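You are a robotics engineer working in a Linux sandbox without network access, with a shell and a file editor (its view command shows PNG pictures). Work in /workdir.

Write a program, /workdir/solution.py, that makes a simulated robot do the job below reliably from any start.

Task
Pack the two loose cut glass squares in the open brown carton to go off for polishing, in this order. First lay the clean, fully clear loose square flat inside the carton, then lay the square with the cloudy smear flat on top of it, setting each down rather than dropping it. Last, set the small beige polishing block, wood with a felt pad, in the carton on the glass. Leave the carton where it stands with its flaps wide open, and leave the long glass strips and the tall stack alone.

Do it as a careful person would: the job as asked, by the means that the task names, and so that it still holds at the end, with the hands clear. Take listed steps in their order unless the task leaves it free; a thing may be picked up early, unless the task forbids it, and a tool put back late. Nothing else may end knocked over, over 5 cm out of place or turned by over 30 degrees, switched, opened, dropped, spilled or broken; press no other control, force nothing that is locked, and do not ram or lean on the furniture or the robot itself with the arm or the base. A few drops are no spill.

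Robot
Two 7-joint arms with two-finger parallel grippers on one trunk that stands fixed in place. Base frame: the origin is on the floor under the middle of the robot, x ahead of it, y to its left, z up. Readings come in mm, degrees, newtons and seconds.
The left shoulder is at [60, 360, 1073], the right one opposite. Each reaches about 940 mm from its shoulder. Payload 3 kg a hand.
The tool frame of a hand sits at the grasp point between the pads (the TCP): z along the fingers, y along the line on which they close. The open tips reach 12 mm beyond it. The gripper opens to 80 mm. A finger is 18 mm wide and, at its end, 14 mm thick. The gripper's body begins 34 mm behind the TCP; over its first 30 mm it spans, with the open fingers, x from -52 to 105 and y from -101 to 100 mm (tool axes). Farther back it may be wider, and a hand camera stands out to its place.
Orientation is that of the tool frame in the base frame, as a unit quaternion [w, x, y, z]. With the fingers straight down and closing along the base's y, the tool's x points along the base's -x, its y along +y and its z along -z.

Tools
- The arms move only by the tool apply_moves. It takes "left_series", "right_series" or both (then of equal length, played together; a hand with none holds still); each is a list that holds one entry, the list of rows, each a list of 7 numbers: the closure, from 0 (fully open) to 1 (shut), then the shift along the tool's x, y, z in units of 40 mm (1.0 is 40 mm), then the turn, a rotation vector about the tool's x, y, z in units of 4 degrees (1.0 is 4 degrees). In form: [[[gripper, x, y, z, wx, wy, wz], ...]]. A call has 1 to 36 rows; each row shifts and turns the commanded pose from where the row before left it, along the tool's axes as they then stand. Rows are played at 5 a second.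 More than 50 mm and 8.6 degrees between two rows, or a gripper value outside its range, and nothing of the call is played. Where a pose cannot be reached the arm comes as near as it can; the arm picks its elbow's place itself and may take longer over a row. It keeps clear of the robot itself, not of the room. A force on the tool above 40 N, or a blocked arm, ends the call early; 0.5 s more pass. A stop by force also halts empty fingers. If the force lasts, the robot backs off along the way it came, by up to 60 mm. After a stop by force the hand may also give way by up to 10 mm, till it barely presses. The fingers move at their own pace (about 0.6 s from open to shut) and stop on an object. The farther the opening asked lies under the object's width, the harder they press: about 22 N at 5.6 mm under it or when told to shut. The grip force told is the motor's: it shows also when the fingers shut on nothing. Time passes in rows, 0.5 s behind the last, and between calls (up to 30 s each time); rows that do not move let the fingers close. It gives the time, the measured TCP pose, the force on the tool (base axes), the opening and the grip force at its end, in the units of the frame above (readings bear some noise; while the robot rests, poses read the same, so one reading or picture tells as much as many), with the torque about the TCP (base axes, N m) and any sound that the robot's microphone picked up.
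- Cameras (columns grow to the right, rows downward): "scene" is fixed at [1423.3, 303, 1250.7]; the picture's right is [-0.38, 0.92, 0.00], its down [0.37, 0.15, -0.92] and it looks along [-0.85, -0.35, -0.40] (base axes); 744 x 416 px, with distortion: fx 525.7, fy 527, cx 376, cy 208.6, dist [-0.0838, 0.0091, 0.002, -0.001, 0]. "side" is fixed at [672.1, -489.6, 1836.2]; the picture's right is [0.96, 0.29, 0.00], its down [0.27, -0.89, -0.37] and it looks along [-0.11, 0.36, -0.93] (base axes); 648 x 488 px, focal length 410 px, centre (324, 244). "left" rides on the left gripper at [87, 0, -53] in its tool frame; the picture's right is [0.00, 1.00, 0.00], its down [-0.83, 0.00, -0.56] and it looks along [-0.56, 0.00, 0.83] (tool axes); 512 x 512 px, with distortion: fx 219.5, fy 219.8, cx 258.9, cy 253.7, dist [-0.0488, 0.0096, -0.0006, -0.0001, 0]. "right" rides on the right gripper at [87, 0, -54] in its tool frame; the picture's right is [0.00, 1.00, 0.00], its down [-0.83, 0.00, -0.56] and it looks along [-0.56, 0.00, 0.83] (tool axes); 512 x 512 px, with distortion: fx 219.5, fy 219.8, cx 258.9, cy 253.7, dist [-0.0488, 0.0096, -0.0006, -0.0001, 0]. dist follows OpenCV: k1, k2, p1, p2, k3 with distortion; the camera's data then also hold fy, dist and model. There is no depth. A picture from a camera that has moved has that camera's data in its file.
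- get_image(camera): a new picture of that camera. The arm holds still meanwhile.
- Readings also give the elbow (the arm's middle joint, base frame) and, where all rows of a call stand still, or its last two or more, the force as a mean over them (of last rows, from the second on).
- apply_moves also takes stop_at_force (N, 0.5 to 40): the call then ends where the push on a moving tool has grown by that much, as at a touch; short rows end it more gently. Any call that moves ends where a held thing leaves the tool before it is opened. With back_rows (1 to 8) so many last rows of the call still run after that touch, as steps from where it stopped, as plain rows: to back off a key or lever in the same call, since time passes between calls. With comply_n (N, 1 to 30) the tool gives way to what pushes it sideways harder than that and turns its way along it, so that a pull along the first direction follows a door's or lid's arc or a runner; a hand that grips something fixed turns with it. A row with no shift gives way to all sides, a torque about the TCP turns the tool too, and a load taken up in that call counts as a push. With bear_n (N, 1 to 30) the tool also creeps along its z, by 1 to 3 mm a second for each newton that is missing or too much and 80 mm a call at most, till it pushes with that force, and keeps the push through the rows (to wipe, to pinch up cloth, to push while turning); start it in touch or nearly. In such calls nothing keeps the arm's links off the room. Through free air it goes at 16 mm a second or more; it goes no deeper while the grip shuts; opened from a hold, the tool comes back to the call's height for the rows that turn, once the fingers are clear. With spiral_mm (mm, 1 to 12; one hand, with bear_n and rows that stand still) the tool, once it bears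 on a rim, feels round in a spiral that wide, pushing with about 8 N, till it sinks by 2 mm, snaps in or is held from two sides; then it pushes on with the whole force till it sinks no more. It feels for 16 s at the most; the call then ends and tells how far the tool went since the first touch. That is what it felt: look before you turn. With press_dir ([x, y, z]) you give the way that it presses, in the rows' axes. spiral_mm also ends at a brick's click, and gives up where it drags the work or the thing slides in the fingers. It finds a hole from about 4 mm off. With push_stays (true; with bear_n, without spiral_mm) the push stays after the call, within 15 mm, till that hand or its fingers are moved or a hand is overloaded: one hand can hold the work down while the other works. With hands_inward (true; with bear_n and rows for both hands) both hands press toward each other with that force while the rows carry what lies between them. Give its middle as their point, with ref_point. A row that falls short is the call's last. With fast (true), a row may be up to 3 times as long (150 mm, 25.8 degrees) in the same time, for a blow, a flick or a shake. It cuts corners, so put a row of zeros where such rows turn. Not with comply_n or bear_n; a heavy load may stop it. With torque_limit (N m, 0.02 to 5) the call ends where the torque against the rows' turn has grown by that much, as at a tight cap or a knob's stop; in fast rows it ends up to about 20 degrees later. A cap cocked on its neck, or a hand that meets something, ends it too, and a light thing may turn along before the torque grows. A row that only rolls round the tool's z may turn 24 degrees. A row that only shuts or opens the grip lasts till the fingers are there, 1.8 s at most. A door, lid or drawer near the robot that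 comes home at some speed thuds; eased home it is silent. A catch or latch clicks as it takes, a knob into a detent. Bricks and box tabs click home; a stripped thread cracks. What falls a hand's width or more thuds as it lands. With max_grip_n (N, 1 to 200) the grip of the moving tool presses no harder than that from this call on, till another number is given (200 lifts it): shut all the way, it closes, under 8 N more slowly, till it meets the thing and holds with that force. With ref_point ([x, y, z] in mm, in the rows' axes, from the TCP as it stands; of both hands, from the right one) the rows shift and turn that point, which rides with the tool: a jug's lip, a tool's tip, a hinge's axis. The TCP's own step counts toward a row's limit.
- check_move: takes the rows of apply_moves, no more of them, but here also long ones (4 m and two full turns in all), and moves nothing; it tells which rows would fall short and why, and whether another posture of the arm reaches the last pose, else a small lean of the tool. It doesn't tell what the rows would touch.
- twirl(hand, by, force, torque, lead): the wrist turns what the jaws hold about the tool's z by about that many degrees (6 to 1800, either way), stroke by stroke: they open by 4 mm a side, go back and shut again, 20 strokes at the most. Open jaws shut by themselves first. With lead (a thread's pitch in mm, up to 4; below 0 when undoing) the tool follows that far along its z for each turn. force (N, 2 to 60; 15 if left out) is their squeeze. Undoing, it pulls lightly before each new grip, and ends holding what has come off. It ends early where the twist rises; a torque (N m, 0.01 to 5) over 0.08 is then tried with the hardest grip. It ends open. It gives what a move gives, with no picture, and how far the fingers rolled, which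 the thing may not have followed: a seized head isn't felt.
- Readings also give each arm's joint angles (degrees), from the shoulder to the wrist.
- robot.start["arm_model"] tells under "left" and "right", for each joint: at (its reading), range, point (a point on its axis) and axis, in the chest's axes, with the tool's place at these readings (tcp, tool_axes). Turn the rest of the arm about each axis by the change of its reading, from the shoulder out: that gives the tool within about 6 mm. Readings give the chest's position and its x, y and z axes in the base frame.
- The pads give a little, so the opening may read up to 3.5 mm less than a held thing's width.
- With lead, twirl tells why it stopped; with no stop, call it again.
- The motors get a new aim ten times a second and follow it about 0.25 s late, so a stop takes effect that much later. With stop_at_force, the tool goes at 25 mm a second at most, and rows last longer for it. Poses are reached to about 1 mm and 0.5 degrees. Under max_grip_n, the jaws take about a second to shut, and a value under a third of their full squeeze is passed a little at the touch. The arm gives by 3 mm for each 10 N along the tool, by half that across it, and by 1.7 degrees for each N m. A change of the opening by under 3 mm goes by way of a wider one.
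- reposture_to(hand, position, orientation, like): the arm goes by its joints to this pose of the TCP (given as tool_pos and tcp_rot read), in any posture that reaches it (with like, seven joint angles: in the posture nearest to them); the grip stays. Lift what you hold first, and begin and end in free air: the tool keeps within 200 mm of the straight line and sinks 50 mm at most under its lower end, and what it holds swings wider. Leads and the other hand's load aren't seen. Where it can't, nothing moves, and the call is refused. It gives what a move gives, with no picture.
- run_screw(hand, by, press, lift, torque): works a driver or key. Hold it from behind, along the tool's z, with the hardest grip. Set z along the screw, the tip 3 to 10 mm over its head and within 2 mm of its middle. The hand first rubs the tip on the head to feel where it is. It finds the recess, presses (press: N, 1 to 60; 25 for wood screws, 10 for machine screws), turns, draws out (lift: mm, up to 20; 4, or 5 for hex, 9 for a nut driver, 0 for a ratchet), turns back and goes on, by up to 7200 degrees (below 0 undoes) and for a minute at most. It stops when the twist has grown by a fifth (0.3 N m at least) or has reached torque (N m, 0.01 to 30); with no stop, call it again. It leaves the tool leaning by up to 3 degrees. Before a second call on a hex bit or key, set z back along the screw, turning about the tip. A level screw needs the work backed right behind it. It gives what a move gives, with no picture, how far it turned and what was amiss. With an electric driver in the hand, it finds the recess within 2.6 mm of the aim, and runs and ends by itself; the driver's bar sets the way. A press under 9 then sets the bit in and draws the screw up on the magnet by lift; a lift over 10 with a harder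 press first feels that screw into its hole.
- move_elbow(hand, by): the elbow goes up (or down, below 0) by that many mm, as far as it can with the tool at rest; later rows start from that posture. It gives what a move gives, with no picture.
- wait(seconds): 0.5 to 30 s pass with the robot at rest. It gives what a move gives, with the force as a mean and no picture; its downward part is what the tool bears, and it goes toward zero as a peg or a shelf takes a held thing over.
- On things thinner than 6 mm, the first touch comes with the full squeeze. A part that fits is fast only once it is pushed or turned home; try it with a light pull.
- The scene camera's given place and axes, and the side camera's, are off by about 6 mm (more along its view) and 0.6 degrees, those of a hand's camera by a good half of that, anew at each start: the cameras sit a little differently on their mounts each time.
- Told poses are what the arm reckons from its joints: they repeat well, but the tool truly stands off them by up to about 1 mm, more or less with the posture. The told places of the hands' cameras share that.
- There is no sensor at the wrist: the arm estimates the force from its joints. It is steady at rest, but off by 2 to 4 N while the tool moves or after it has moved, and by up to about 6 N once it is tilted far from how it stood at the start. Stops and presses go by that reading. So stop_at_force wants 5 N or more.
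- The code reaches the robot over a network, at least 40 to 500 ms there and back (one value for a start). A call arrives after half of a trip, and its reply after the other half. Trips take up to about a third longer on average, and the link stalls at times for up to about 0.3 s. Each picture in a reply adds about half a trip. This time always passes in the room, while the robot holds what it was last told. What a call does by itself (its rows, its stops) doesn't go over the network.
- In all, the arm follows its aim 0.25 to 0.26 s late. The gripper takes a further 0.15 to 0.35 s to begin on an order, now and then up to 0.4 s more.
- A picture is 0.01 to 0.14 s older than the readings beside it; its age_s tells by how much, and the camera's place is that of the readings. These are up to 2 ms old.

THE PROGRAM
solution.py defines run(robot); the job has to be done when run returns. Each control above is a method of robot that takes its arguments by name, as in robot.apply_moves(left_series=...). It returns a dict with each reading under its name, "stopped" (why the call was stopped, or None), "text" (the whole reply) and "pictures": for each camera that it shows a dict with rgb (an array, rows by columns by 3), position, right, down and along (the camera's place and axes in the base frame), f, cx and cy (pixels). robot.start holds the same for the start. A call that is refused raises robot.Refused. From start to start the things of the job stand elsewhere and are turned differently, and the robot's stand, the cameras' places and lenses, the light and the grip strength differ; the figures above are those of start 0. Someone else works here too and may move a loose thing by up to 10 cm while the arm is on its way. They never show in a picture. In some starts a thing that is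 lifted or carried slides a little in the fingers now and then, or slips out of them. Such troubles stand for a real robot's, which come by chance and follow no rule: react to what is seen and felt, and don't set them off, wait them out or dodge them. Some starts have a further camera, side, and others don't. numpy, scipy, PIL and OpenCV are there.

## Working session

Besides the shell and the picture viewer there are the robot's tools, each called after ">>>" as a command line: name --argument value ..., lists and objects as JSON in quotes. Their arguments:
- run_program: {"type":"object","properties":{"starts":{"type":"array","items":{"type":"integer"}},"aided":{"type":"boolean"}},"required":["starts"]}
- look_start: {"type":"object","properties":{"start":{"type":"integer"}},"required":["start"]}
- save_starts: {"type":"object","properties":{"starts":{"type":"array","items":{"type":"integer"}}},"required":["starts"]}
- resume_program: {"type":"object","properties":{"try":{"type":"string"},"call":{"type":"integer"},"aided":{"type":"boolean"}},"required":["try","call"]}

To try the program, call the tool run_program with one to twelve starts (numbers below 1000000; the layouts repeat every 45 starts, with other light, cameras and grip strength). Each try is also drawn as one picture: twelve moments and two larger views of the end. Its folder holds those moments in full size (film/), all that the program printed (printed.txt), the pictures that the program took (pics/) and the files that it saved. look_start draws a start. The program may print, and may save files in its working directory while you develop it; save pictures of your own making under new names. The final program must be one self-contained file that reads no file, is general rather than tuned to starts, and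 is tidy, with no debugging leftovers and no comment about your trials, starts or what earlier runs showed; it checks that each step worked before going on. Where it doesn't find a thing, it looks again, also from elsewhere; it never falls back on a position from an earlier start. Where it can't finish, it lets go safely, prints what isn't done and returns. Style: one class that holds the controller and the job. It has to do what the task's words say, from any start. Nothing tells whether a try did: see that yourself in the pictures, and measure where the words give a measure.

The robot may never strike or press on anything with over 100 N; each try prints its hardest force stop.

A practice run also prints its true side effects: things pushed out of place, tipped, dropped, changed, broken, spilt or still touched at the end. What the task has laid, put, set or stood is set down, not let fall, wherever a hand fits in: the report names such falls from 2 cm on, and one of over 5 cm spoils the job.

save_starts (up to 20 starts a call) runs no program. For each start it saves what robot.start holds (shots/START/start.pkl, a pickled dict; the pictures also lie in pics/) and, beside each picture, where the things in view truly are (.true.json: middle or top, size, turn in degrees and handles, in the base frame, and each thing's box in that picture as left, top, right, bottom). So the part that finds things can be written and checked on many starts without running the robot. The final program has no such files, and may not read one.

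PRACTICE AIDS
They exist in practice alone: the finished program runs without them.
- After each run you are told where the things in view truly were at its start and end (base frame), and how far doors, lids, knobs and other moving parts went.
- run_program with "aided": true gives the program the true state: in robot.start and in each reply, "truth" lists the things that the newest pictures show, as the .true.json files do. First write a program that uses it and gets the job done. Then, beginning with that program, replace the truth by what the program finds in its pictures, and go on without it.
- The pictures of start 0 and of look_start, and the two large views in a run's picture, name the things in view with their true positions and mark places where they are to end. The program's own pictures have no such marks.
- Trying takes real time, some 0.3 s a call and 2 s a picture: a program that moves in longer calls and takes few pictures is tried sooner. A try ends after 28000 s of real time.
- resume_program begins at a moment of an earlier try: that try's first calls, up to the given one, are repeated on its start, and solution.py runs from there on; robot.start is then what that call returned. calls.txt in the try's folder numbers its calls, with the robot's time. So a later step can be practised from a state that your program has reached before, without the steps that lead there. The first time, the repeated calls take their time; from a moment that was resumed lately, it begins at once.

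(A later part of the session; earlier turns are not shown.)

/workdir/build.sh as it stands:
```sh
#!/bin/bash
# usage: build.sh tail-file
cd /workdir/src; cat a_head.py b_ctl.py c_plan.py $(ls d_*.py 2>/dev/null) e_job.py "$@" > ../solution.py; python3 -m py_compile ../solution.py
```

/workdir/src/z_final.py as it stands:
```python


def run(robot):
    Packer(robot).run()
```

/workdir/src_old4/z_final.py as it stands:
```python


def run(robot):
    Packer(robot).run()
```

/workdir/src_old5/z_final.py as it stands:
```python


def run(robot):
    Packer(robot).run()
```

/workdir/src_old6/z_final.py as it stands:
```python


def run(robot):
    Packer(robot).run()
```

```bash
cd /workdir && ./build.sh z_final.py && python3 -m pyflakes solution.py 2>&1 | head; wc -l solution.py; sed -n 1,8p solution.py; grep -n "WOOD = " -A8 solution.py; sed -n '/def block_carry/,/def plan_block_slide/p' solution.py; sed -n '/def reach_block/,/def put_back/p' solution.py
```

```text
python3.13: No module named pyflakes
1318 solution.py
"""Packs the clear glass square, the smeared one and the polishing block into the open carton.

A square is too wide to span and too thin to pick off the table. So the right hand slides it
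till it overhangs the table's edge, and the left hand pinches it there, stands it in the carton
against an end wall and lowers its upper edge on one finger. Lengths are in mm, angles in degrees.
A spot is (x, y, yaw) on the table, a pose is (position, axes), a box is (centre, axes, half sizes).
"""
from contextlib import suppress
159:WOOD = [box([0, 0, 17.5], [89, 54, 21])]                                             # from the block's foot
160-WOOD_AND_FELT = [box([0, 0, 3.5], [88, 53, 22]), box([0, 0, -11.5], [90, 55, 7])]    # from its middle
161-
162-# The ways that the block can lie, with the turns to try on it: onto its end, from there onto its felt, or none at all.
163-LIES = ([(np.eye(3), (0,))] + [(turn(X, roll), (-90, 0)) for roll in (90, 180, 270)]
164-        + [(turn(Z, yaw) @ turn(Y, 90), (90, 0)) for yaw in (0, 180)])
165-
166-
167-def minimise(cost, bounds, size=40, rounds=35):
    def block_carry(self, plan, lift):
        """Hand poses that take the gripped block up a lift of hand poses, and on to above where it is set down."""
        offset, attitude = self.block_grip(*plan[:3])
        load = box(-offset @ attitude, 2 * self.block[2] + 6, attitude.T)
        goal, goal_axes, *_ = self.setting_way(*plan)
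        stations = [np.r_[position + axes @ load[0], self.wound_yaw('left', position, axes), tip]
                    for position, axes, tip in ((lift[0][-1], lift[1][-1], 0), (goal[-1], goal_axes[-1], plan[6]))]
        return ([(*pose, None) for pose in zip(*lift)] + self.carrying_way(stations, load, self.block_opening(0))
                + [(goal[-1], goal_axes[-1], None)])

    def block_grip(self, along, depth, pitch):
        """The hand's pose in the frame of the block as it lies."""
        return vec(along, 0, self.block[2][2] - depth), turn(Y, pitch) @ DOWN

    def block_opening(self, spare=None):
        """The opening round the block. Unless told, there is as much to spare as its pick allows."""
        return 2 * self.block[2][1] + ((12 if self.tips else 25) if spare is None else spare)

    def picking_way(self, shift, grip, end):
        """Hand poses from the grip on the block, shifted from where it lies, upward; end (0 or 180) is the way round."""
        axes = self.block[1] @ turn(Z, end)
        position = (self.block[0] + shift + apply(axes, grip[0]))[..., None, :] + LIFT
        return position, np.broadcast_to((axes @ grip[1])[..., None, :, :], position.shape + (3,))

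    def picking_costs(self, shift, grip, margin=7):
        """How ill the block can be picked up, for each way round that suits the turn that it needs."""
        centre, attitude, half = self.block
        obstacles, raised = self.obstacles(with_block=False)[1:], centre + shift[:, None] + LIFT[1:]
        column = clearance(raised, np.broadcast_to(attitude, raised.shape + (3,)), [box([0, 0, 0], 2 * half)], obstacles)
        costs = []
        for end in (0,) if 90 in self.tips else (0, 180):
            position, axes = self.picking_way(shift, grip, end)
            room = clearance(position, axes, hand_boxes(self.block_opening() - 2), obstacles)
            stretch, last_joint = self.stretch('left', position[..., :2, :], axes[..., :2, :, :])
            costs.append(3 * excess(margin - 5 * bool(self.tips), np.minimum(room.min(-1), column.min(-1)))
                         + 3 * excess(stretch.max(-1), REACH + 5 - margin) + 0.1 * excess(np.abs(last_joint[:, 0] + 45), 120))
        return np.array(costs)

    def setting_way(self, along, depth, pitch, ahead, aside, yaw, tip, rock, back_x, back_y):
        """Hand poses from the block touching down upward, the block's poses there, and how far it then settles.

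        It goes on the glass; one that has fallen goes on the free spot of the table till it stands upright there.
        """
        spot, floor = (self.free_spot, 0) if self.tips else (self.carton + self.end * Z, FLOOR + 2 * PANE)
        attitude = turn(Z, spot[2] + yaw) @ turn(Y, tip) @ turn(X, rock)
        height = np.abs(attitude[..., 2, :]) @ self.block[2]
        centre = np.r_[spot[:2], self.top + floor] + apply(turn(Z, spot[2]), vec(ahead, aside, height))
        centre = centre[..., None, :] + np.array([0, 0.3, 0.6, 1])[:, None] * vec(back_x, back_y, 80)[..., None, :]
        attitude = np.broadcast_to(attitude[..., None, :, :], centre.shape + (3,))
        offset, axes = self.block_grip(along, depth, pitch)
        return (centre + apply(attitude, offset[..., None, :]), attitude @ axes[..., None, :, :],
                centre, attitude, 0 if self.tips else height - BLOCK[2] / 2)

    def plan_setting(self, pickable):
        """The cost and the parameters of setting_way that leave the block least to settle, if asked with a grip that can
        take it where it lies. A block that has no room for its quarter turn is first only moved."""
        obstacles = self.obstacles(with_block=False) + [self.on_table(self.carton, [140, 124, FLOOR + 2 * PANE])]
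        half = self.block[2]
        block, ground = box([0, 0, 0], 2 * half), box(-(half[2] + 44) * Z, [600, 600, 100])

        def cost(*values):
            along, depth, pitch, ahead, aside, _, _, rock, back_x, back_y = values
            position, axes, centre, attitude, settle = self.setting_way(*values)
            room = np.minimum(clearance(position, axes, hand_boxes(self.block_opening(9)), obstacles),
                              clearance(centre, attitude, [block], obstacles[1:-1]) - 1.5).min(-1)
            stretch, last_joint = self.stretch('left', position, axes)
            grip = self.block_grip(along, depth, pitch)
            palm = clearance(*grip, hand_boxes(0)[:5], [block, ground])
            total = (settle + 5 * excess(3, np.minimum(room, palm)) + 3 * excess(stretch.max(-1), REACH)
                     + 0.03 * excess(stretch.max(-1), 690) + 1.2 * excess(8, depth) + 0.03 * np.abs(pitch)
                     + 0.1 * np.abs(along) + 0.2 * np.abs(rock) + 0.03 * np.hypot(ahead - 8, aside)
                     + 0.02 * np.hypot(back_x, back_y) + 0.02 * excess(np.abs(last_joint[:, 0] + 45), 100)
                     + 0.4 * excess(10, room) * bool(self.tips))
            return total + self.picking_costs(np.zeros((len(along), 3)), grip).min(0) if pickable else total

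        if self.tips:
            choices = [(10 * (tip == 0), [(yaw - 15, yaw + 15), (tip, tip), (0, 0)]) for yaw in (90, 270) for tip in self.tips]
        else:
            choices = [(0, [(yaw - 35, yaw + 35), (-32, 32), (-12, 12)]) for yaw in range(30, 360, 60)]
        grips = [(-0.71 * half[0], 0.71 * half[0]), (1, 12), (-50, 50)]
        plans = [(handicap, minimise(cost, grips + [(-18, 30), (-25, 25)] + attitudes + [(-50, 20), (-40, 40)], 50, 80))
                 for handicap, attitudes in choices]
        return min(plans, key=lambda entry: entry[0] + entry[1][0])[1]

    def plan_block_slide(self, grip):
    def reach_block(self):
        """Brings the open hand over the block, after drawing it out if it lies too tightly. Returns the plan and the lift."""
        for _ in range(5):
            if self.astray:
                self.find_fallen_block()
            if not self.astray:
                self.find_block([self.look_at('left', self.block[0], heading(self.carton - self.block[0]))])
            (free_cost, free), (cost, plan) = self.plan_setting(pickable=False), self.plan_setting(pickable=True)
            if cost > free_cost + 5 and not self.in_carton(self.block[0]):
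                points, axes, opening = self.plan_block_slide(self.block_grip(*free[:3]))
                shift = self.slide('left', points, [axes] * len(points), opening, 4, self.block_is_there)
                self.block = self.block[0] + shift, *self.block[1:]
                continue
            if cost > free_cost + 12:
                raise LookupError('the block fell into the carton, and the fingers have no room to take it up again')
            grip = self.block_grip(*plan[:3])
            position, axes = self.picking_way(0, grip, 180 * self.picking_costs(np.zeros((1, 3)), grip).argmin())
            self.swing('left', position[-1], axes[-1], self.block_opening())
            self.move('left', position[1], step=25, rest=1)
            if self.block_is_there(self.look('left')):
                return plan, (position, axes)
            self.move('left', position[-1], step=25)
        raise RuntimeError('the block could not be reached')

    def pack_block(self, name):
        """Picks up the block and lowers it onto the glass till it touches. One that has fallen goes onto the table first."""
        plan, lift = self.reach_block()
        self.astray = True
        if self.move('left', lift[0][0], step=8, stop_at_force=8):
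            raise RuntimeError('the fingers met something on their way to the block')
        self.move('left', opening=0, rest=3)
        self.way_back = way = self.block_carry(plan, lift)
        self.check_hold(name)
        self.follow('left', way[1:], step=25, rest=1)
        self.check_hold(name)
        position, axes, *_ = self.setting_way(*plan)
        descent = [(position[1], axes[1], None), (position[0] + 5 * Z, axes[0], None)]
        if not self.follow('left', descent, step=5, stop_at_force=6):
            self.move('left', position[0] - 2 * Z, axes[0], step=1.2, stop_at_force=6)
        self.check_hold(name)
        if self.pose('left')[0][2] > position[0, 2] + 20:
            raise RuntimeError('the block did not get all the way down')
        self.move('left', opening=self.block_opening(9), rest=3)
        self.way_back, self.astray = [], bool(self.tips)
        self.follow('left', [(position[1], None, None), (position[-1], None, None)], step=10)

    def put_back(self):
```

```bash
cd /workdir && ./build.sh z_final.py && wc -l solution.py && sed -n 1,140p solution.py
```

```text
1318 solution.py
"""Packs the clear glass square, the smeared one and the polishing block into the open carton.

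A square is too wide to span and too thin to pick off the table. So the right hand slides it
till it overhangs the table's edge, and the left hand pinches it there, stands it in the carton
against an end wall and lowers its upper edge on one finger. Lengths are in mm, angles in degrees.
A spot is (x, y, yaw) on the table, a pose is (position, axes), a box is (centre, axes, half sizes).
"""
from contextlib import suppress
from itertools import combinations, product

import cv2
import numpy as np
from scipy import ndimage
from scipy.optimize import least_squares
from scipy.spatial.transform import Rotation

HANDS = {'left': 1, 'right': -1}
ORDER = ('clear square', 'smeared square', 'block')
X, Y, Z = np.eye(3)
DOWN = np.diag([-1.0, 1.0, -1.0])
LEVEL = np.column_stack([Y, Z, X])      # fingers ahead, closing vertically, camera on the left

CORNERS = np.array(list(product((-1.0, 1.0), repeat=3)))
AREA = (380.0, 1120.0, -760.0, 760.0)   # what the arms can reach: x from, x to, y from, y to

SIDE, PANE = 109.0, 5.0                 # a glass square
BLOCK = np.array([90.0, 55.0, 30.0])
CARTON = np.array([150.0, 134.0, 70.0])
STACK = np.array([112.0, 112.0, 176.0])
WALL, FLOOR, FLAP, FLAP_RISE = 5.0, 4.0, 66.5, 30.0

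SPREAD = 22.0                           # the opening of fingers that slide a square
TIP = 12.0                              # the finger tips beyond the TCP
GAZE = np.array([-0.29, 0.0, 0.96])     # where a hand's camera has the freest view, in tool axes
FLANGE, WRIST, REACH = 207.0, 88.0, 714.0
ROLL_RANGE = (-201.0, 111.0)
LIFT = np.array([0, 30, 60, 100])[:, None] * Z
PINCH_YAW = -10.0
PINCH_POSTURE = np.array([66.0, 30.0, 8.0, 122.0, -120.0, 79.0, 64.0])
OVERLOOKS = {'right': [(616, -197, 4, -50), (557, -300, 4, 0), (616, -453, 4, 50)],    # from the chest, and yaw
             'left': [(736, 197, 74, 50), (647, 330, 74, 0), (736, 463, 74, -50)]}


def turn(axis, degrees):
    """Rotation matrices about an axis, for one angle or an array of them."""
    vectors = np.radians(np.asarray(degrees, float))[..., None] * axis
    return Rotation.from_rotvec(vectors.reshape(-1, 3)).as_matrix().reshape(vectors.shape + (3,))


def apply(axes, vector):
    return np.einsum('...ij,...j->...i', axes, vector)


def vec(*parts):
    return np.stack(np.broadcast_arrays(*parts), -1).astype(float)


def norm(vector):
    return np.linalg.norm(vector, axis=-1)


def wrap(degrees, period=360.0):
    return (degrees + period / 2) % period - period / 2


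def heading(vector):
    return np.degrees(np.arctan2(vector[..., 1], vector[..., 0]))


def excess(value, limit):
    return np.maximum(0.0, value - limit)


def grid(area, step, height):
    return vec(np.arange(*area[:2], step)[:, None], np.arange(*area[2:], step), height)


def summit(three):
    """Where the parabola through three values peaks, from the middle one."""
    return (three[0] - three[2]) / (2 * (three[0] - 2 * three[1] + three[2]) - 1e-9)


def box(centre, size, axes=np.eye(3)):
    return np.asarray(centre, float), axes, np.asarray(size, float) / 2


def separation(first, second):
    """The widest gap between two boxes along a separating axis; below zero where they overlap."""
    (centre_a, axes_a, a), (centre_b, axes_b, b) = first, second
    R = np.swapaxes(axes_a, -1, -2) @ axes_b
    t = np.einsum('...ji,...j->...i', axes_a, centre_b - centre_a)
    A, n, m = np.abs(R), [1, 2, 0], [2, 0, 1]
    faces = np.maximum(np.abs(t) - a - A @ b, np.abs(np.einsum('...ij,...i->...j', R, t)) - b - a @ A)
    edges = (np.abs(t[..., m, None] * R[..., n, :] - t[..., n, None] * R[..., m, :])
             - a[n, None] * A[..., m, :] - a[m, None] * A[..., n, :] - b[n] * A[..., m] - b[m] * A[..., n] - 1e-3)
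    return np.maximum(faces.max(-1), (edges / np.sqrt(np.maximum(1 - R * R, 1e-8))).max((-1, -2)))


def first_hit(origin, rays, solid):
    """How far along rays a box is met; endless where it is missed."""
    centre, axes, half = solid
    rays = rays @ axes + 1e-9
    middle, width = np.moveaxis([(centre - origin) @ axes / rays, half / np.abs(rays)], -1, 1).copy()
    enter, leave = (middle - width).max(0), (middle + width).min(0)
    return np.where(enter < leave, enter, np.inf)


def clearance(position, axes, parts, obstacles):
    """The least gap, up to 25 mm, between obstacles and boxes that ride with an array of poses."""
    least = np.full(position.shape[:-1], 25.0)
    for offset, attitude, half in parts:
        centre, attitude = position + apply(axes, offset), axes @ attitude
        for other in obstacles:
            near = norm(excess(np.abs((centre - other[0]) @ other[1]), other[2])) - norm(half) < least
            if near.any():
                least[near] = np.minimum(least[near], separation((centre[near], attitude[near], half), other))
    return least


def probes(parts, reaches):
    """Points just inside and just outside the edges of boxes."""
    inside, outside = [], []
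    for (centre, axes, half), reach, axis in product(parts, reaches, np.eye(3, dtype=bool)):
        if half[axis] > 2:
            signs = CORNERS[CORNERS[:, axis][:, 0] > 0] * ~axis
            edges = (signs + np.linspace(-0.85, 0.85, 6)[:, None, None] * axis) * half
            inside.append(centre + (edges - signs * np.minimum(reach, half)) @ axes.T)
            outside.append(centre + (edges + signs * np.minimum(reach, half)) @ axes.T)
    return np.reshape(inside, (-1, 3)), np.reshape(outside, (-1, 3))


def carton_shape(thickness=2.0):
    """The carton's body and its two flaps, from the middle of its base."""
    parts = [box([0, 0, CARTON[2] / 2], CARTON)]
    for s in (1, -1):
        flap = turn(X, s * FLAP_RISE)
        parts.append(box([0, s * CARTON[1] / 2, CARTON[2]] + flap @ [0, s * FLAP / 2, 0], [CARTON[0], FLAP, thickness], flap))
    return parts
```

```bash
cd /workdir && sed -n 140,520p solution.py
```

```text
def square_grip(roll, lean, offset, bite):
    """The pose of a hand, in a square's frame, that pinches its near edge at an offset and bite deep."""
    axes = turn(Z, lean) @ LEVEL @ turn(Z, roll)
    return vec(-SIDE / 2, offset, 0) + np.asarray(bite)[..., None] * axes[..., 2], axes


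def hand_boxes(opening):
    """Palm, camera, wrist and fingers in the tool frame."""
    parts = [box([0, 0, -40.5], [44, 194, 13]), box([0, 0, -61], [54, 202, 28]), box([0, 0, -94], [64, 202, 38]),
             box([-36, 0, -64], [32, 32, 40]), box([92, 0, -62], [36, 36, 40]), box([60, 0, -92], [70, 24, 30]),
             box([0, 0, -190], [88, 88, 154])]
    for s in (1, -1):
        parts += [box(vec(0, s * (opening / 2 + 7), 3.5), [18, 14, 17]),
                  box(vec(0, s * (opening / 2 + 14.5), -16.8), [20, 12, 20], turn(X, 33 * s)),
                  box(vec(0, s * (opening / 2 + 18), -28), [21, 15, 12])]
    return parts


WOOD = [box([0, 0, 17.5], [89, 54, 21])]                                             # from the block's foot
WOOD_AND_FELT = [box([0, 0, 3.5], [88, 53, 22]), box([0, 0, -11.5], [90, 55, 7])]    # from its middle

# The ways that the block can lie, with the turns to try on it: onto its end, from there onto its felt, or none at all.
LIES = ([(np.eye(3), (0,))] + [(turn(X, roll), (-90, 0)) for roll in (90, 180, 270)]
        + [(turn(Z, yaw) @ turn(Y, 90), (90, 0)) for yaw in (0, 180)])


def minimise(cost, bounds, size=40, rounds=35):
    """Differential evolution over a cost that takes one array for each parameter."""
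    random = np.random.default_rng(0)
    low, high = np.array(bounds, float).T
    pool = random.uniform(low, high, (5 * size, len(low)))
    costs = cost(*pool.T)
    keep = np.argsort(costs)[:size]
    pool, costs = pool[keep], costs[keep]
    for _ in range(rounds):
        a, b = random.integers(size, size=(2, size))
        leader = np.argsort(costs)[random.integers(size // 5, size=size)]
        trial = pool + random.uniform(0.4, 0.9, (size, 1)) * (pool[leader] - pool + pool[a] - pool[b])
        trial = np.clip(np.where(random.random(pool.shape) < 0.9, trial, pool), low, high)
        trial_costs = cost(*trial.T)
        better = trial_costs < costs
        pool[better], costs[better] = trial[better], trial_costs[better]
    return costs.min(), pool[costs.argmin()]


class Packer:
    """The controller and the job. A step that did not work raises a RuntimeError; a LookupError if no retry can help."""

    def __init__(self, robot):
        self.robot = robot
        self.readings = dict(robot.start)
        self.opening = {'left': 80.0, 'right': 80.0}
        self.chest = np.array(robot.start['chest position'])
        self.shoulder = {'left': self.chest + [60, 360, 0], 'right': self.chest + [60, -360, 0]}
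        self.mount = {}
        self.balance = {'left': np.ones(3), 'right': np.ones(3)}
        self.top = self.edge = self.carton = self.block = self.stack = self.free_spot = None
        self.astray = False     # the block has left its place and has not been set down in the carton
        self.tips = ()          # the turns to try on it, unless it lies upright on the table
        self.squares = {}
        self.fixtures = []
        self.packed = []
        self.end = 0
        self.laying_cost = 0
        self.rolls_tried = []
        self.way_back = []

    # ------------------------------------------------------------------ moving

    def pose(self, hand):
        w, x, y, z = self.readings[hand + '_tcp_rot']
        return np.array(self.readings[hand + '_tool_pos'], float), Rotation.from_quat([x, y, z, w]).as_matrix()

    def call(self, control, **arguments):
        try:
            reply = getattr(self.robot, control)(**arguments)
        except self.robot.Refused as refusal:
            raise RuntimeError(f'{control} was refused: {refusal}')
        self.readings.update(reply)
        return reply

    def follow(self, hand, way, step=40.0, spin=7.0, rest=0, **options):
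        """Goes through (position, axes, opening) points, None meaning unchanged. Tells whether a touch ended it."""
        position, axes = self.pose(hand)
        rows, poses = [], []
        for goal, goal_axes, opening in list(way) + [(None, None, None)] * rest:
            shift = np.zeros(3) if goal is None else goal - position
            twist = np.zeros(3) if goal_axes is None else Rotation.from_matrix(axes.T @ goal_axes).as_rotvec()
            self.opening[hand] = self.opening[hand] if opening is None else float(opening)
            count = max(1, int(np.ceil(max(norm(shift) / step, np.degrees(norm(twist)) / spin))))
            for _ in range(count):
                closure = max(0.0, 1 - self.opening[hand] / 80)
                rows.append(np.r_[closure, shift @ axes / count / 40, np.degrees(twist / count / 4)].tolist())
                position, axes = position + shift / count, axes @ Rotation.from_rotvec(twist / count).as_matrix()
                poses.append((position, axes))
        for first in range(0, len(rows), 36):
            stopped = self.call('apply_moves', **{hand + '_series': [rows[first:first + 36]]}, **options)['stopped']
            if stopped and 'stop_at_force' in options:
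                return True
            if stopped:
                raise RuntimeError(f'the {hand} arm was {stopped}')
            (position, axes), (reached, attitude) = poses[:first + 36][-1], self.pose(hand)
            if norm(reached - position) > 15 or Rotation.from_matrix(attitude.T @ axes).magnitude() > 0.1:
                raise RuntimeError(f'the {hand} hand fell short of {position.round()}')
        return False

    def move(self, hand, position=None, axes=None, opening=None, **options):
        return self.follow(hand, [(position, axes, opening)], **options)

    def shift(self, hand, by, **options):
        return self.move(hand, self.pose(hand)[0] + by, **options)

    def reposture(self, hand, position, axes, like):
        x, y, z, w = Rotation.from_matrix(axes).as_quat().tolist()
        reply = self.call('reposture_to', hand=hand, position=position.tolist(), orientation=[w, x, y, z], like=list(like))
        if reply['stopped']:
            raise RuntimeError(f'the {hand} arm was {reply["stopped"]}')

    def stretch(self, hand, position, axes, near=np.mean(ROLL_RANGE)):
        """How far the wrist must be from the shoulder for these poses, and the last joint's angle, coming from near."""
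        offset = np.einsum('...ji,...j->...i', axes, self.shoulder[hand] - position) * [1, HANDS[hand], 1] + FLANGE * Z
        roll = np.clip(wrap(heading(offset) - near) + near, *ROLL_RANGE)
        return norm(offset - WRIST * apply(turn(Z, roll), X)), roll

    def drawn_in(self, hand, position, axes, slack):
        """Positions near these that are within reach, with some slack."""
        inward = (self.shoulder[hand] - position) * [1, 1, 0]
        too_far = excess(self.stretch(hand, position, axes)[0], REACH - slack)
        return position + inward * (1.1 * too_far / norm(inward))[..., None]

    def wound_yaw(self, hand, position, axes, last_joint=None):
        """A hand's yaw, counted on past a half turn as its last joint winds up."""
        last_joint = self.stretch(hand, position, axes)[1] if last_joint is None else last_joint
        yaw = HANDS[hand] * last_joint + heading(position - self.shoulder[hand])
        return yaw + wrap(heading(axes[:, 1]) - 90 - yaw)

    def swing(self, hand, position, axes, opening=None):
        """Takes a hand high over the table to a pose, turning the way that its last joint allows."""
        height = self.chest[2] if self.top is None else self.top + (250 if hand == 'left' else 140)
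        ends, way = [], []
        for point, attitude, last_joint in (*self.pose(hand), self.readings[hand + '_joint angles'][6]), (position, axes, None):
            yaw = self.wound_yaw(hand, point, attitude, last_joint)
            lean = Rotation.from_matrix(turn(Z, -yaw) @ attitude @ DOWN).as_rotvec()
            ends.append(np.r_[point[:2], max(point[2], height), yaw, lean])
        for stage in np.linspace(*ends, 2 + int(abs(ends[1][3] - ends[0][3]) / 25)):
            attitude = turn(Z, stage[3]) @ Rotation.from_rotvec(stage[4:]).as_matrix() @ DOWN
            way.append((self.drawn_in(hand, stage[:3], attitude, 30), attitude, None))
        self.follow(hand, way + [(position, axes, opening)], spin=8.4, rest=1)

    def park(self, hand):
        """Takes a hand to its own side, by its joints if the straight way is barred."""
        position = self.chest + [500, 365 * HANDS[hand] - 155, 20]
        try:
            self.swing(hand, position, DOWN, 80)
        except RuntimeError:
            self.reposture(hand, position, DOWN, self.robot.start[hand + '_joint angles'])

    # ------------------------------------------------------------------ planning

    def on_table(self, spot, size):
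        return box([spot[0], spot[1], self.top + size[2] / 2], size, turn(Z, spot[2]))

    def carton_boxes(self, spot):
        """Walls and flaps."""
        base, axes = np.array([spot[0], spot[1], self.top]), turn(Z, spot[2])
        length, width, height = CARTON
        parts = []
        for s in (1, -1):
            flap = axes @ turn(X, s * FLAP_RISE)
            parts += [box(base + axes @ [s * (length - WALL) / 2, 0, height / 2], [WALL, width, height], axes),
                      box(base + axes @ [0, s * (width - WALL) / 2, height / 2], [length, WALL, height], axes),
                      box(base + axes @ [0, s * width / 2, height] + flap @ [0, s * FLAP / 2, 0],
                          [length + 1, FLAP + 1, 6], flap)]
        return parts

    def in_carton(self, points):
        return (np.abs((points - self.carton) @ turn(Z, self.carton[2])) < CARTON / 2)[..., :2].all(-1)

    def obstacles(self, with_block=True):
        table = box([self.edge + 1000, 0, self.top - 50], [2000, 3000, 100])
        return [table] + self.carton_boxes(self.carton) + self.fixtures + ([self.block] if with_block else [])

    def laying_way(self, yaw, roll, lean, offset, bite, steep, slope, last, opening, short):
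        """Hand poses and openings that bring a square into the carton and lay it down.

        The square's foot points along yaw and comes to stand against the far wall (or short of it),
        steep degrees from flat. The fingers hold its upper edge as in square_grip. They open, and the
        edge rides on the lower pad, whose pitch goes to slope, till the square is last degrees from
        flat. The first three poses are above the carton, just inside it and standing on its floor.
        """
        lean, offset, bite, steep, slope, last, opening, short = (
            np.asarray(value, float)[..., None] for value in (lean, offset, bite, steep, slope, last, opening, short))
        t = np.r_[0, 0, 0, np.linspace(0, 1, 9)]
        pinched = np.arange(len(t)) < 3
        rise, back, flatter = (np.r_[a, b, np.zeros(len(t) - 2)] for a, b in ((80, 30), (25, 10), (12, 0)))
        released = steep - np.degrees((opening - PANE) / 2 / SIDE)
        tilt = np.radians(np.where(pinched, steep - flatter, released + (last - released) * t))
        pitch = turn(Y, steep - flatter + (slope - steep) * np.minimum(1, 1.6 * t))
        gap = np.where(pinched, PANE, opening)
        along_pad = -bite * np.maximum(0, 1 - 4 * t) + 9 * t ** 3
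        foot = CARTON[0] / 2 - WALL - PANE * np.sin(tilt) - back - short * (1 - t)
        upper_edge = vec(foot - SIDE * np.cos(tilt), offset, rise + SIDE * np.sin(tilt))
        axes = pitch @ turn(Z, lean) @ LEVEL @ turn(Z, roll)
        position = upper_edge + pitch[..., 2] * gap[..., None] / 2 - axes[..., 2] * along_pad[..., None]
        floor = np.r_[self.carton[:2], self.top + FLOOR + PANE * len(self.packed)]
        return floor + position @ turn(Z, yaw).T, turn(Z, yaw) @ axes, gap

    def plan_laying(self, yaws, rolls, grip=None):
        """The cost and the parameters of laying_way that let the square go lowest, with the hand clear and in reach."""
        obstacles, plans = self.obstacles(), []
        bounds = [(-35, 35), (-38, 38), (5, 14)] if grip is None else [(value, value) for value in grip]
        bounds += [(45, 75), (45, 64), (20, 44), (14, 60), (0, 10)]
        for yaw, roll in product(yaws, rolls):
            def cost(*values):
                lean, offset, bite, steep, slope, last, opening, short = values
                position, axes, gap = self.laying_way(yaw, roll, *values)
                room = clearance(position, axes, hand_boxes(gap), obstacles).min(-1)
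                last_joint = self.stretch('left', position[:, 0], axes[:, 0])[1]
                stretch, _ = self.stretch('left', position, axes, last_joint[:, None])
                unwound = np.abs(last_joint + 45 + roll / 2)
                total = (last + 5 * excess(2.5, room) + 3 * excess(stretch.max(-1), REACH) + 0.5 * short
                         + 0.03 * excess(stretch.max(-1), 690) + 0.3 * excess(slope, 60) + 0.05 * np.abs(steep - 68)
                         + 0.02 * np.abs(opening - 45) + roll / 120 + 0.01 * excess(unwound, 60)
                         + 20 * (roll > 0) * (last_joint > -120))
                if grip is None:
                    held = square_grip(roll, lean, offset, bite)
                    palm = clearance(*held, hand_boxes(0)[:6], [box([0, 0, 0], [SIDE, SIDE, PANE])])
                    on_table = -apply(turn(Z, PINCH_YAW - lean), held[0])[:, 0] - TIP - 9
                    total += (0.05 * np.abs(lean) + 0.05 * np.abs(offset) + 0.3 * (14 - bite) + excess(6, palm)
                              + excess(18, on_table))
                return total
            value, found = minimise(cost, bounds, rounds=45 if grip is None else 25)
            plans.append((value + 4 * self.rolls_tried.count(roll), value, (yaw, roll, *found)))
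        _, value, best = min(plans)
        return value, dict(zip('yaw roll lean offset bite steep slope last opening short'.split(), best))

    def pinch_pose(self, spot, plan):
        """The left hand's pose that takes the square at this spot, from the side that is nearest to the planned one."""
        yaw = PINCH_YAW - plan['lean']
        attitude = turn(Z, yaw + wrap(spot[2] - yaw, 90))
        position, axes = square_grip(plan['roll'], plan['lean'], plan['offset'], plan['bite'])
        return np.r_[spot[:2], self.top + PANE / 2] + attitude @ position, attitude @ axes

    def pinch_room(self, spot, plan):
        """How far ahead of this spot a square could lie for the pinch, and how well the forearm would then clear the trunk."""
        position, axes = self.pinch_pose(spot, plan)
        spare = self.edge - position[0] - TIP * axes[0, 2] - 9 * abs(axes[0, 0]) - 8
        wrist = position + spare * X - (FLANGE + 50) * axes[:, 2] - self.chest
        return spare, wrist[1] + 1.1 * wrist[0] + 20

    def plan_slide(self, name, plan):
        """Spots along which to slide a square next: first, turning on the move, to before the edge, then straight over it."""
        start = self.squares[name]
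        others = [self.on_table(spot, [SIDE, SIDE, PANE]) for other, spot in self.squares.items() if other != name]
        twist = wrap(PINCH_YAW - plan['lean'] - start[2], 90)
        t = np.linspace(0, 1, 7)[:, None]

        def room_along(points, yaws):
            return clearance(vec(points[..., 0], points[..., 1], self.top + 20), turn(Z, yaws),
                             [box([0, 0, 0], [SIDE, SIDE, 140])], others + self.fixtures)

        spare, trunk_room = self.pinch_room(start, plan)
        limit = start[1] + 20 - self.pinch_room(start + twist * Z, plan)[1]
        if abs(twist) < 9 and -340 < start[1] < -105 and spare > -120 and trunk_room > 0:
            straight = start + t * X * (spare + 2 * np.sign(spare))
            room = room_along(straight, straight[:, 2])
            if -4 < spare < start[0] - self.edge - 8 and spare < 7:
                return None
            if room.min() > min(3, room[0] - 1):
                return straight

        def way(twist, via_x, via_y, gate_y):
            via, gate = vec(via_x, via_y)[..., None, :], vec(self.edge + 80, gate_y)[..., None, :]
            points = np.concatenate([start[:2] + t * (via - start[:2]), via + t[1:] * (gate - via)], -2)
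            run = np.cumsum(norm(np.diff(points, axis=-2, prepend=points[..., :1, :])), -1)
            return points, start[2] + twist * np.minimum(1, run / (0.9 * run[..., -1:] + 1e-6)), run

        plans = []
        for twist in (twist, twist - np.copysign(90, twist)):
            def cost(*where):
                points, yaws, run = way(twist, *where)
                room = room_along(points, yaws)
                exit_room = room_along(points[:, -1] - [62, 0], yaws[:, -1])
                inside = points[..., 0] - np.abs(turn(Z, yaws)[..., 0, :]).sum(-1) * SIDE / 2 - self.edge
                return (run[:, -1] + 30 * excess(np.minimum(20, room[:, :1] + 0.15 * run), room).max(-1)
                        + 10 * excess(np.minimum(10, inside[:, :1] + 0.7 * run), inside).max(-1) + 30 * excess(20, exit_room)
                        + 5 * excess(3 * abs(twist), run[:, -1]) + 0.5 * np.abs(where[2] + 200) + abs(twist)
                        + excess(-270, where[2]) + 8 * excess(limit, where[2]))
            value, found = minimise(cost, [(self.edge + 80, self.edge + 260), (-480, -80), (-330, -115)], rounds=25)
            plans.append((value, np.column_stack(way(twist, *found)[:2])))
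        return min(plans, key=lambda entry: entry[0])[1]

    def plan_touch(self, way):
        """Hand poses in which both finger tips draw a square along a way. Tips set on edge run more smoothly than flat ones."""
        attitudes = turn(Z, 1.12 * (way[:, 2] - way[-1, 2]))
        steps = np.diff(way, axis=0) * [1, 1, 0] + 1e-6
        obstacles = self.obstacles()

        def poses(yaw, pitch, ahead):
            axes = attitudes @ (turn(Z, yaw) @ turn(Y, pitch) @ DOWN)[..., None, :, :]
            touch = vec(way[:, 0], way[:, 1], self.top + PANE) + apply(attitudes, vec(ahead, 0, 0)[..., None, :])
            return touch - apply(axes, vec(-9 * np.sign(axes[..., 2, 0]), 0, TIP)), axes

        def cost(yaw, pitch, ahead):
            position, axes = poses(yaw, pitch, ahead)
            lengthwise = ((steps * axes[:, 1:, :, 1]).sum(-1) ** 2 / norm(steps)).sum(-1) / norm(steps).sum()
            stretch, last_joint = self.stretch('right', position, axes)
            return (5 * lengthwise + 0.03 * np.abs(yaw) + 0.4 * np.abs(pitch - 14) + 2 * excess(10, np.abs(pitch))
                    + 0.2 * (10 - ahead) + 3 * excess(self.edge + 20, way[:, 0].min() + ahead)
                    + 3 * excess(stretch.max(-1), REACH - 8) + excess(np.abs(last_joint + 45).max(-1), 140)
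                    + 3 * excess(12, clearance(position, axes, hand_boxes(SPREAD)[:7], obstacles).min(-1)))
        return poses(*minimise(cost, [(-130, 190), (-30, 40), (-25, 10)], 30, 30)[1])

    def carrying_way(self, stations, load, opening):
        """Hand poses through stations of a held thing's pose, each raised as far as it takes to stay clear.

        A station is (x, y, z, yaw, pitch); load is the thing's box in the tool frame.
        """
        offset, attitude, _ = load
        steps = [np.linspace(a, b, int(max(norm((b - a)[:3]) / 25, norm((b - a)[3:]) / 6)) + 2)[1:]
                 for a, b in zip(stations, stations[1:])]
        steps = np.concatenate(steps)
        axes = turn(Z, steps[:, 3]) @ turn(Y, steps[:, 4]) @ attitude.T
        index, rises = np.arange(len(steps)), np.arange(20)
        choices = np.repeat(axes[:, None], len(rises), 1)
        positions = self.drawn_in('left', (steps[:, :3] - axes @ offset)[:, None] + 10 * rises[:, None] * Z, choices, 4)
        room = clearance(positions, choices, hand_boxes(opening) + [load], self.obstacles(with_block=opening == PANE))
        needed = np.where(room < 18, np.minimum(rises + 1, rises[-1]), 0).max(-1)
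        rise = (needed - 2 * excess(np.abs(index - index[:, None]), 1)).max(-1).astype(int)
        return [(*pose, None) for pose in zip(positions[index, rise], axes)]

    def square_carry(self, plan):
        """Hand poses that take the pinched square from the table's edge to above the carton."""
        position, axes = self.pose('left')
        offset, attitude = square_grip(plan['roll'], plan['lean'], plan['offset'], plan['bite'])
        load = box(-offset @ attitude, [SIDE + 20, SIDE + 10, PANE], attitude.T)
        goal, goal_axes, _ = self.laying_way(**plan)
        yaw = self.stretch('left', goal[0], goal_axes[0])[1] + 90 + plan['roll'] + heading(goal[0] - self.shoulder['left'])
        yaw += wrap(plan['yaw'] - yaw)
        pitch = plan['steep'] - 12
        end = np.r_[goal[0] + goal_axes[0] @ load[0], yaw, pitch]
        lifted = np.r_[position + axes @ load[0] + 22 * Z, heading(axes @ attitude[0]), 0]
        tipped = lifted + [25, 0, 25, 0, 22]
        middle = np.r_[tipped[0] + 30, -60, self.top + 75, (2 * lifted[3] + yaw) / 3 if plan['roll'] else lifted[3], pitch]
        return ([(position + rise * Z, axes, None) for rise in (0, 22)]
                + self.carrying_way([lifted, tipped, middle, end], load, PANE))

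    def block_carry(self, plan, lift):
        """Hand poses that take the gripped block up a lift of hand poses, and on to above where it is set down."""
        offset, attitude = self.block_grip(*plan[:3])
        load = box(-offset @ attitude, 2 * self.block[2] + 6, attitude.T)
        goal, goal_axes, *_ = self.setting_way(*plan)
        stations = [np.r_[position + axes @ load[0], self.wound_yaw('left', position, axes), tip]
                    for position, axes, tip in ((lift[0][-1], lift[1][-1], 0), (goal[-1], goal_axes[-1], plan[6]))]
        return ([(*pose, None) for pose in zip(*lift)] + self.carrying_way(stations, load, self.block_opening(0))
                + [(goal[-1], goal_axes[-1], None)])

    def block_grip(self, along, depth, pitch):
        """The hand's pose in the frame of the block as it lies."""
        return vec(along, 0, self.block[2][2] - depth), turn(Y, pitch) @ DOWN

    def block_opening(self, spare=None):
        """The opening round the block. Unless told, there is as much to spare as its pick allows."""
        return 2 * self.block[2][1] + ((12 if self.tips else 25) if spare is None else spare)

    def picking_way(self, shift, grip, end):
        """Hand poses from the grip on the block, shifted from where it lies, upward; end (0 or 180) is the way round."""
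        axes = self.block[1] @ turn(Z, end)
        position = (self.block[0] + shift + apply(axes, grip[0]))[..., None, :] + LIFT
        return position, np.broadcast_to((axes @ grip[1])[..., None, :, :], position.shape + (3,))

    def picking_costs(self, shift, grip, margin=7):
        """How ill the block can be picked up, for each way round that suits the turn that it needs."""
        centre, attitude, half = self.block
        obstacles, raised = self.obstacles(with_block=False)[1:], centre + shift[:, None] + LIFT[1:]
        column = clearance(raised, np.broadcast_to(attitude, raised.shape + (3,)), [box([0, 0, 0], 2 * half)], obstacles)
        costs = []
        for end in (0,) if 90 in self.tips else (0, 180):
            position, axes = self.picking_way(shift, grip, end)
            room = clearance(position, axes, hand_boxes(self.block_opening() - 2), obstacles)
```

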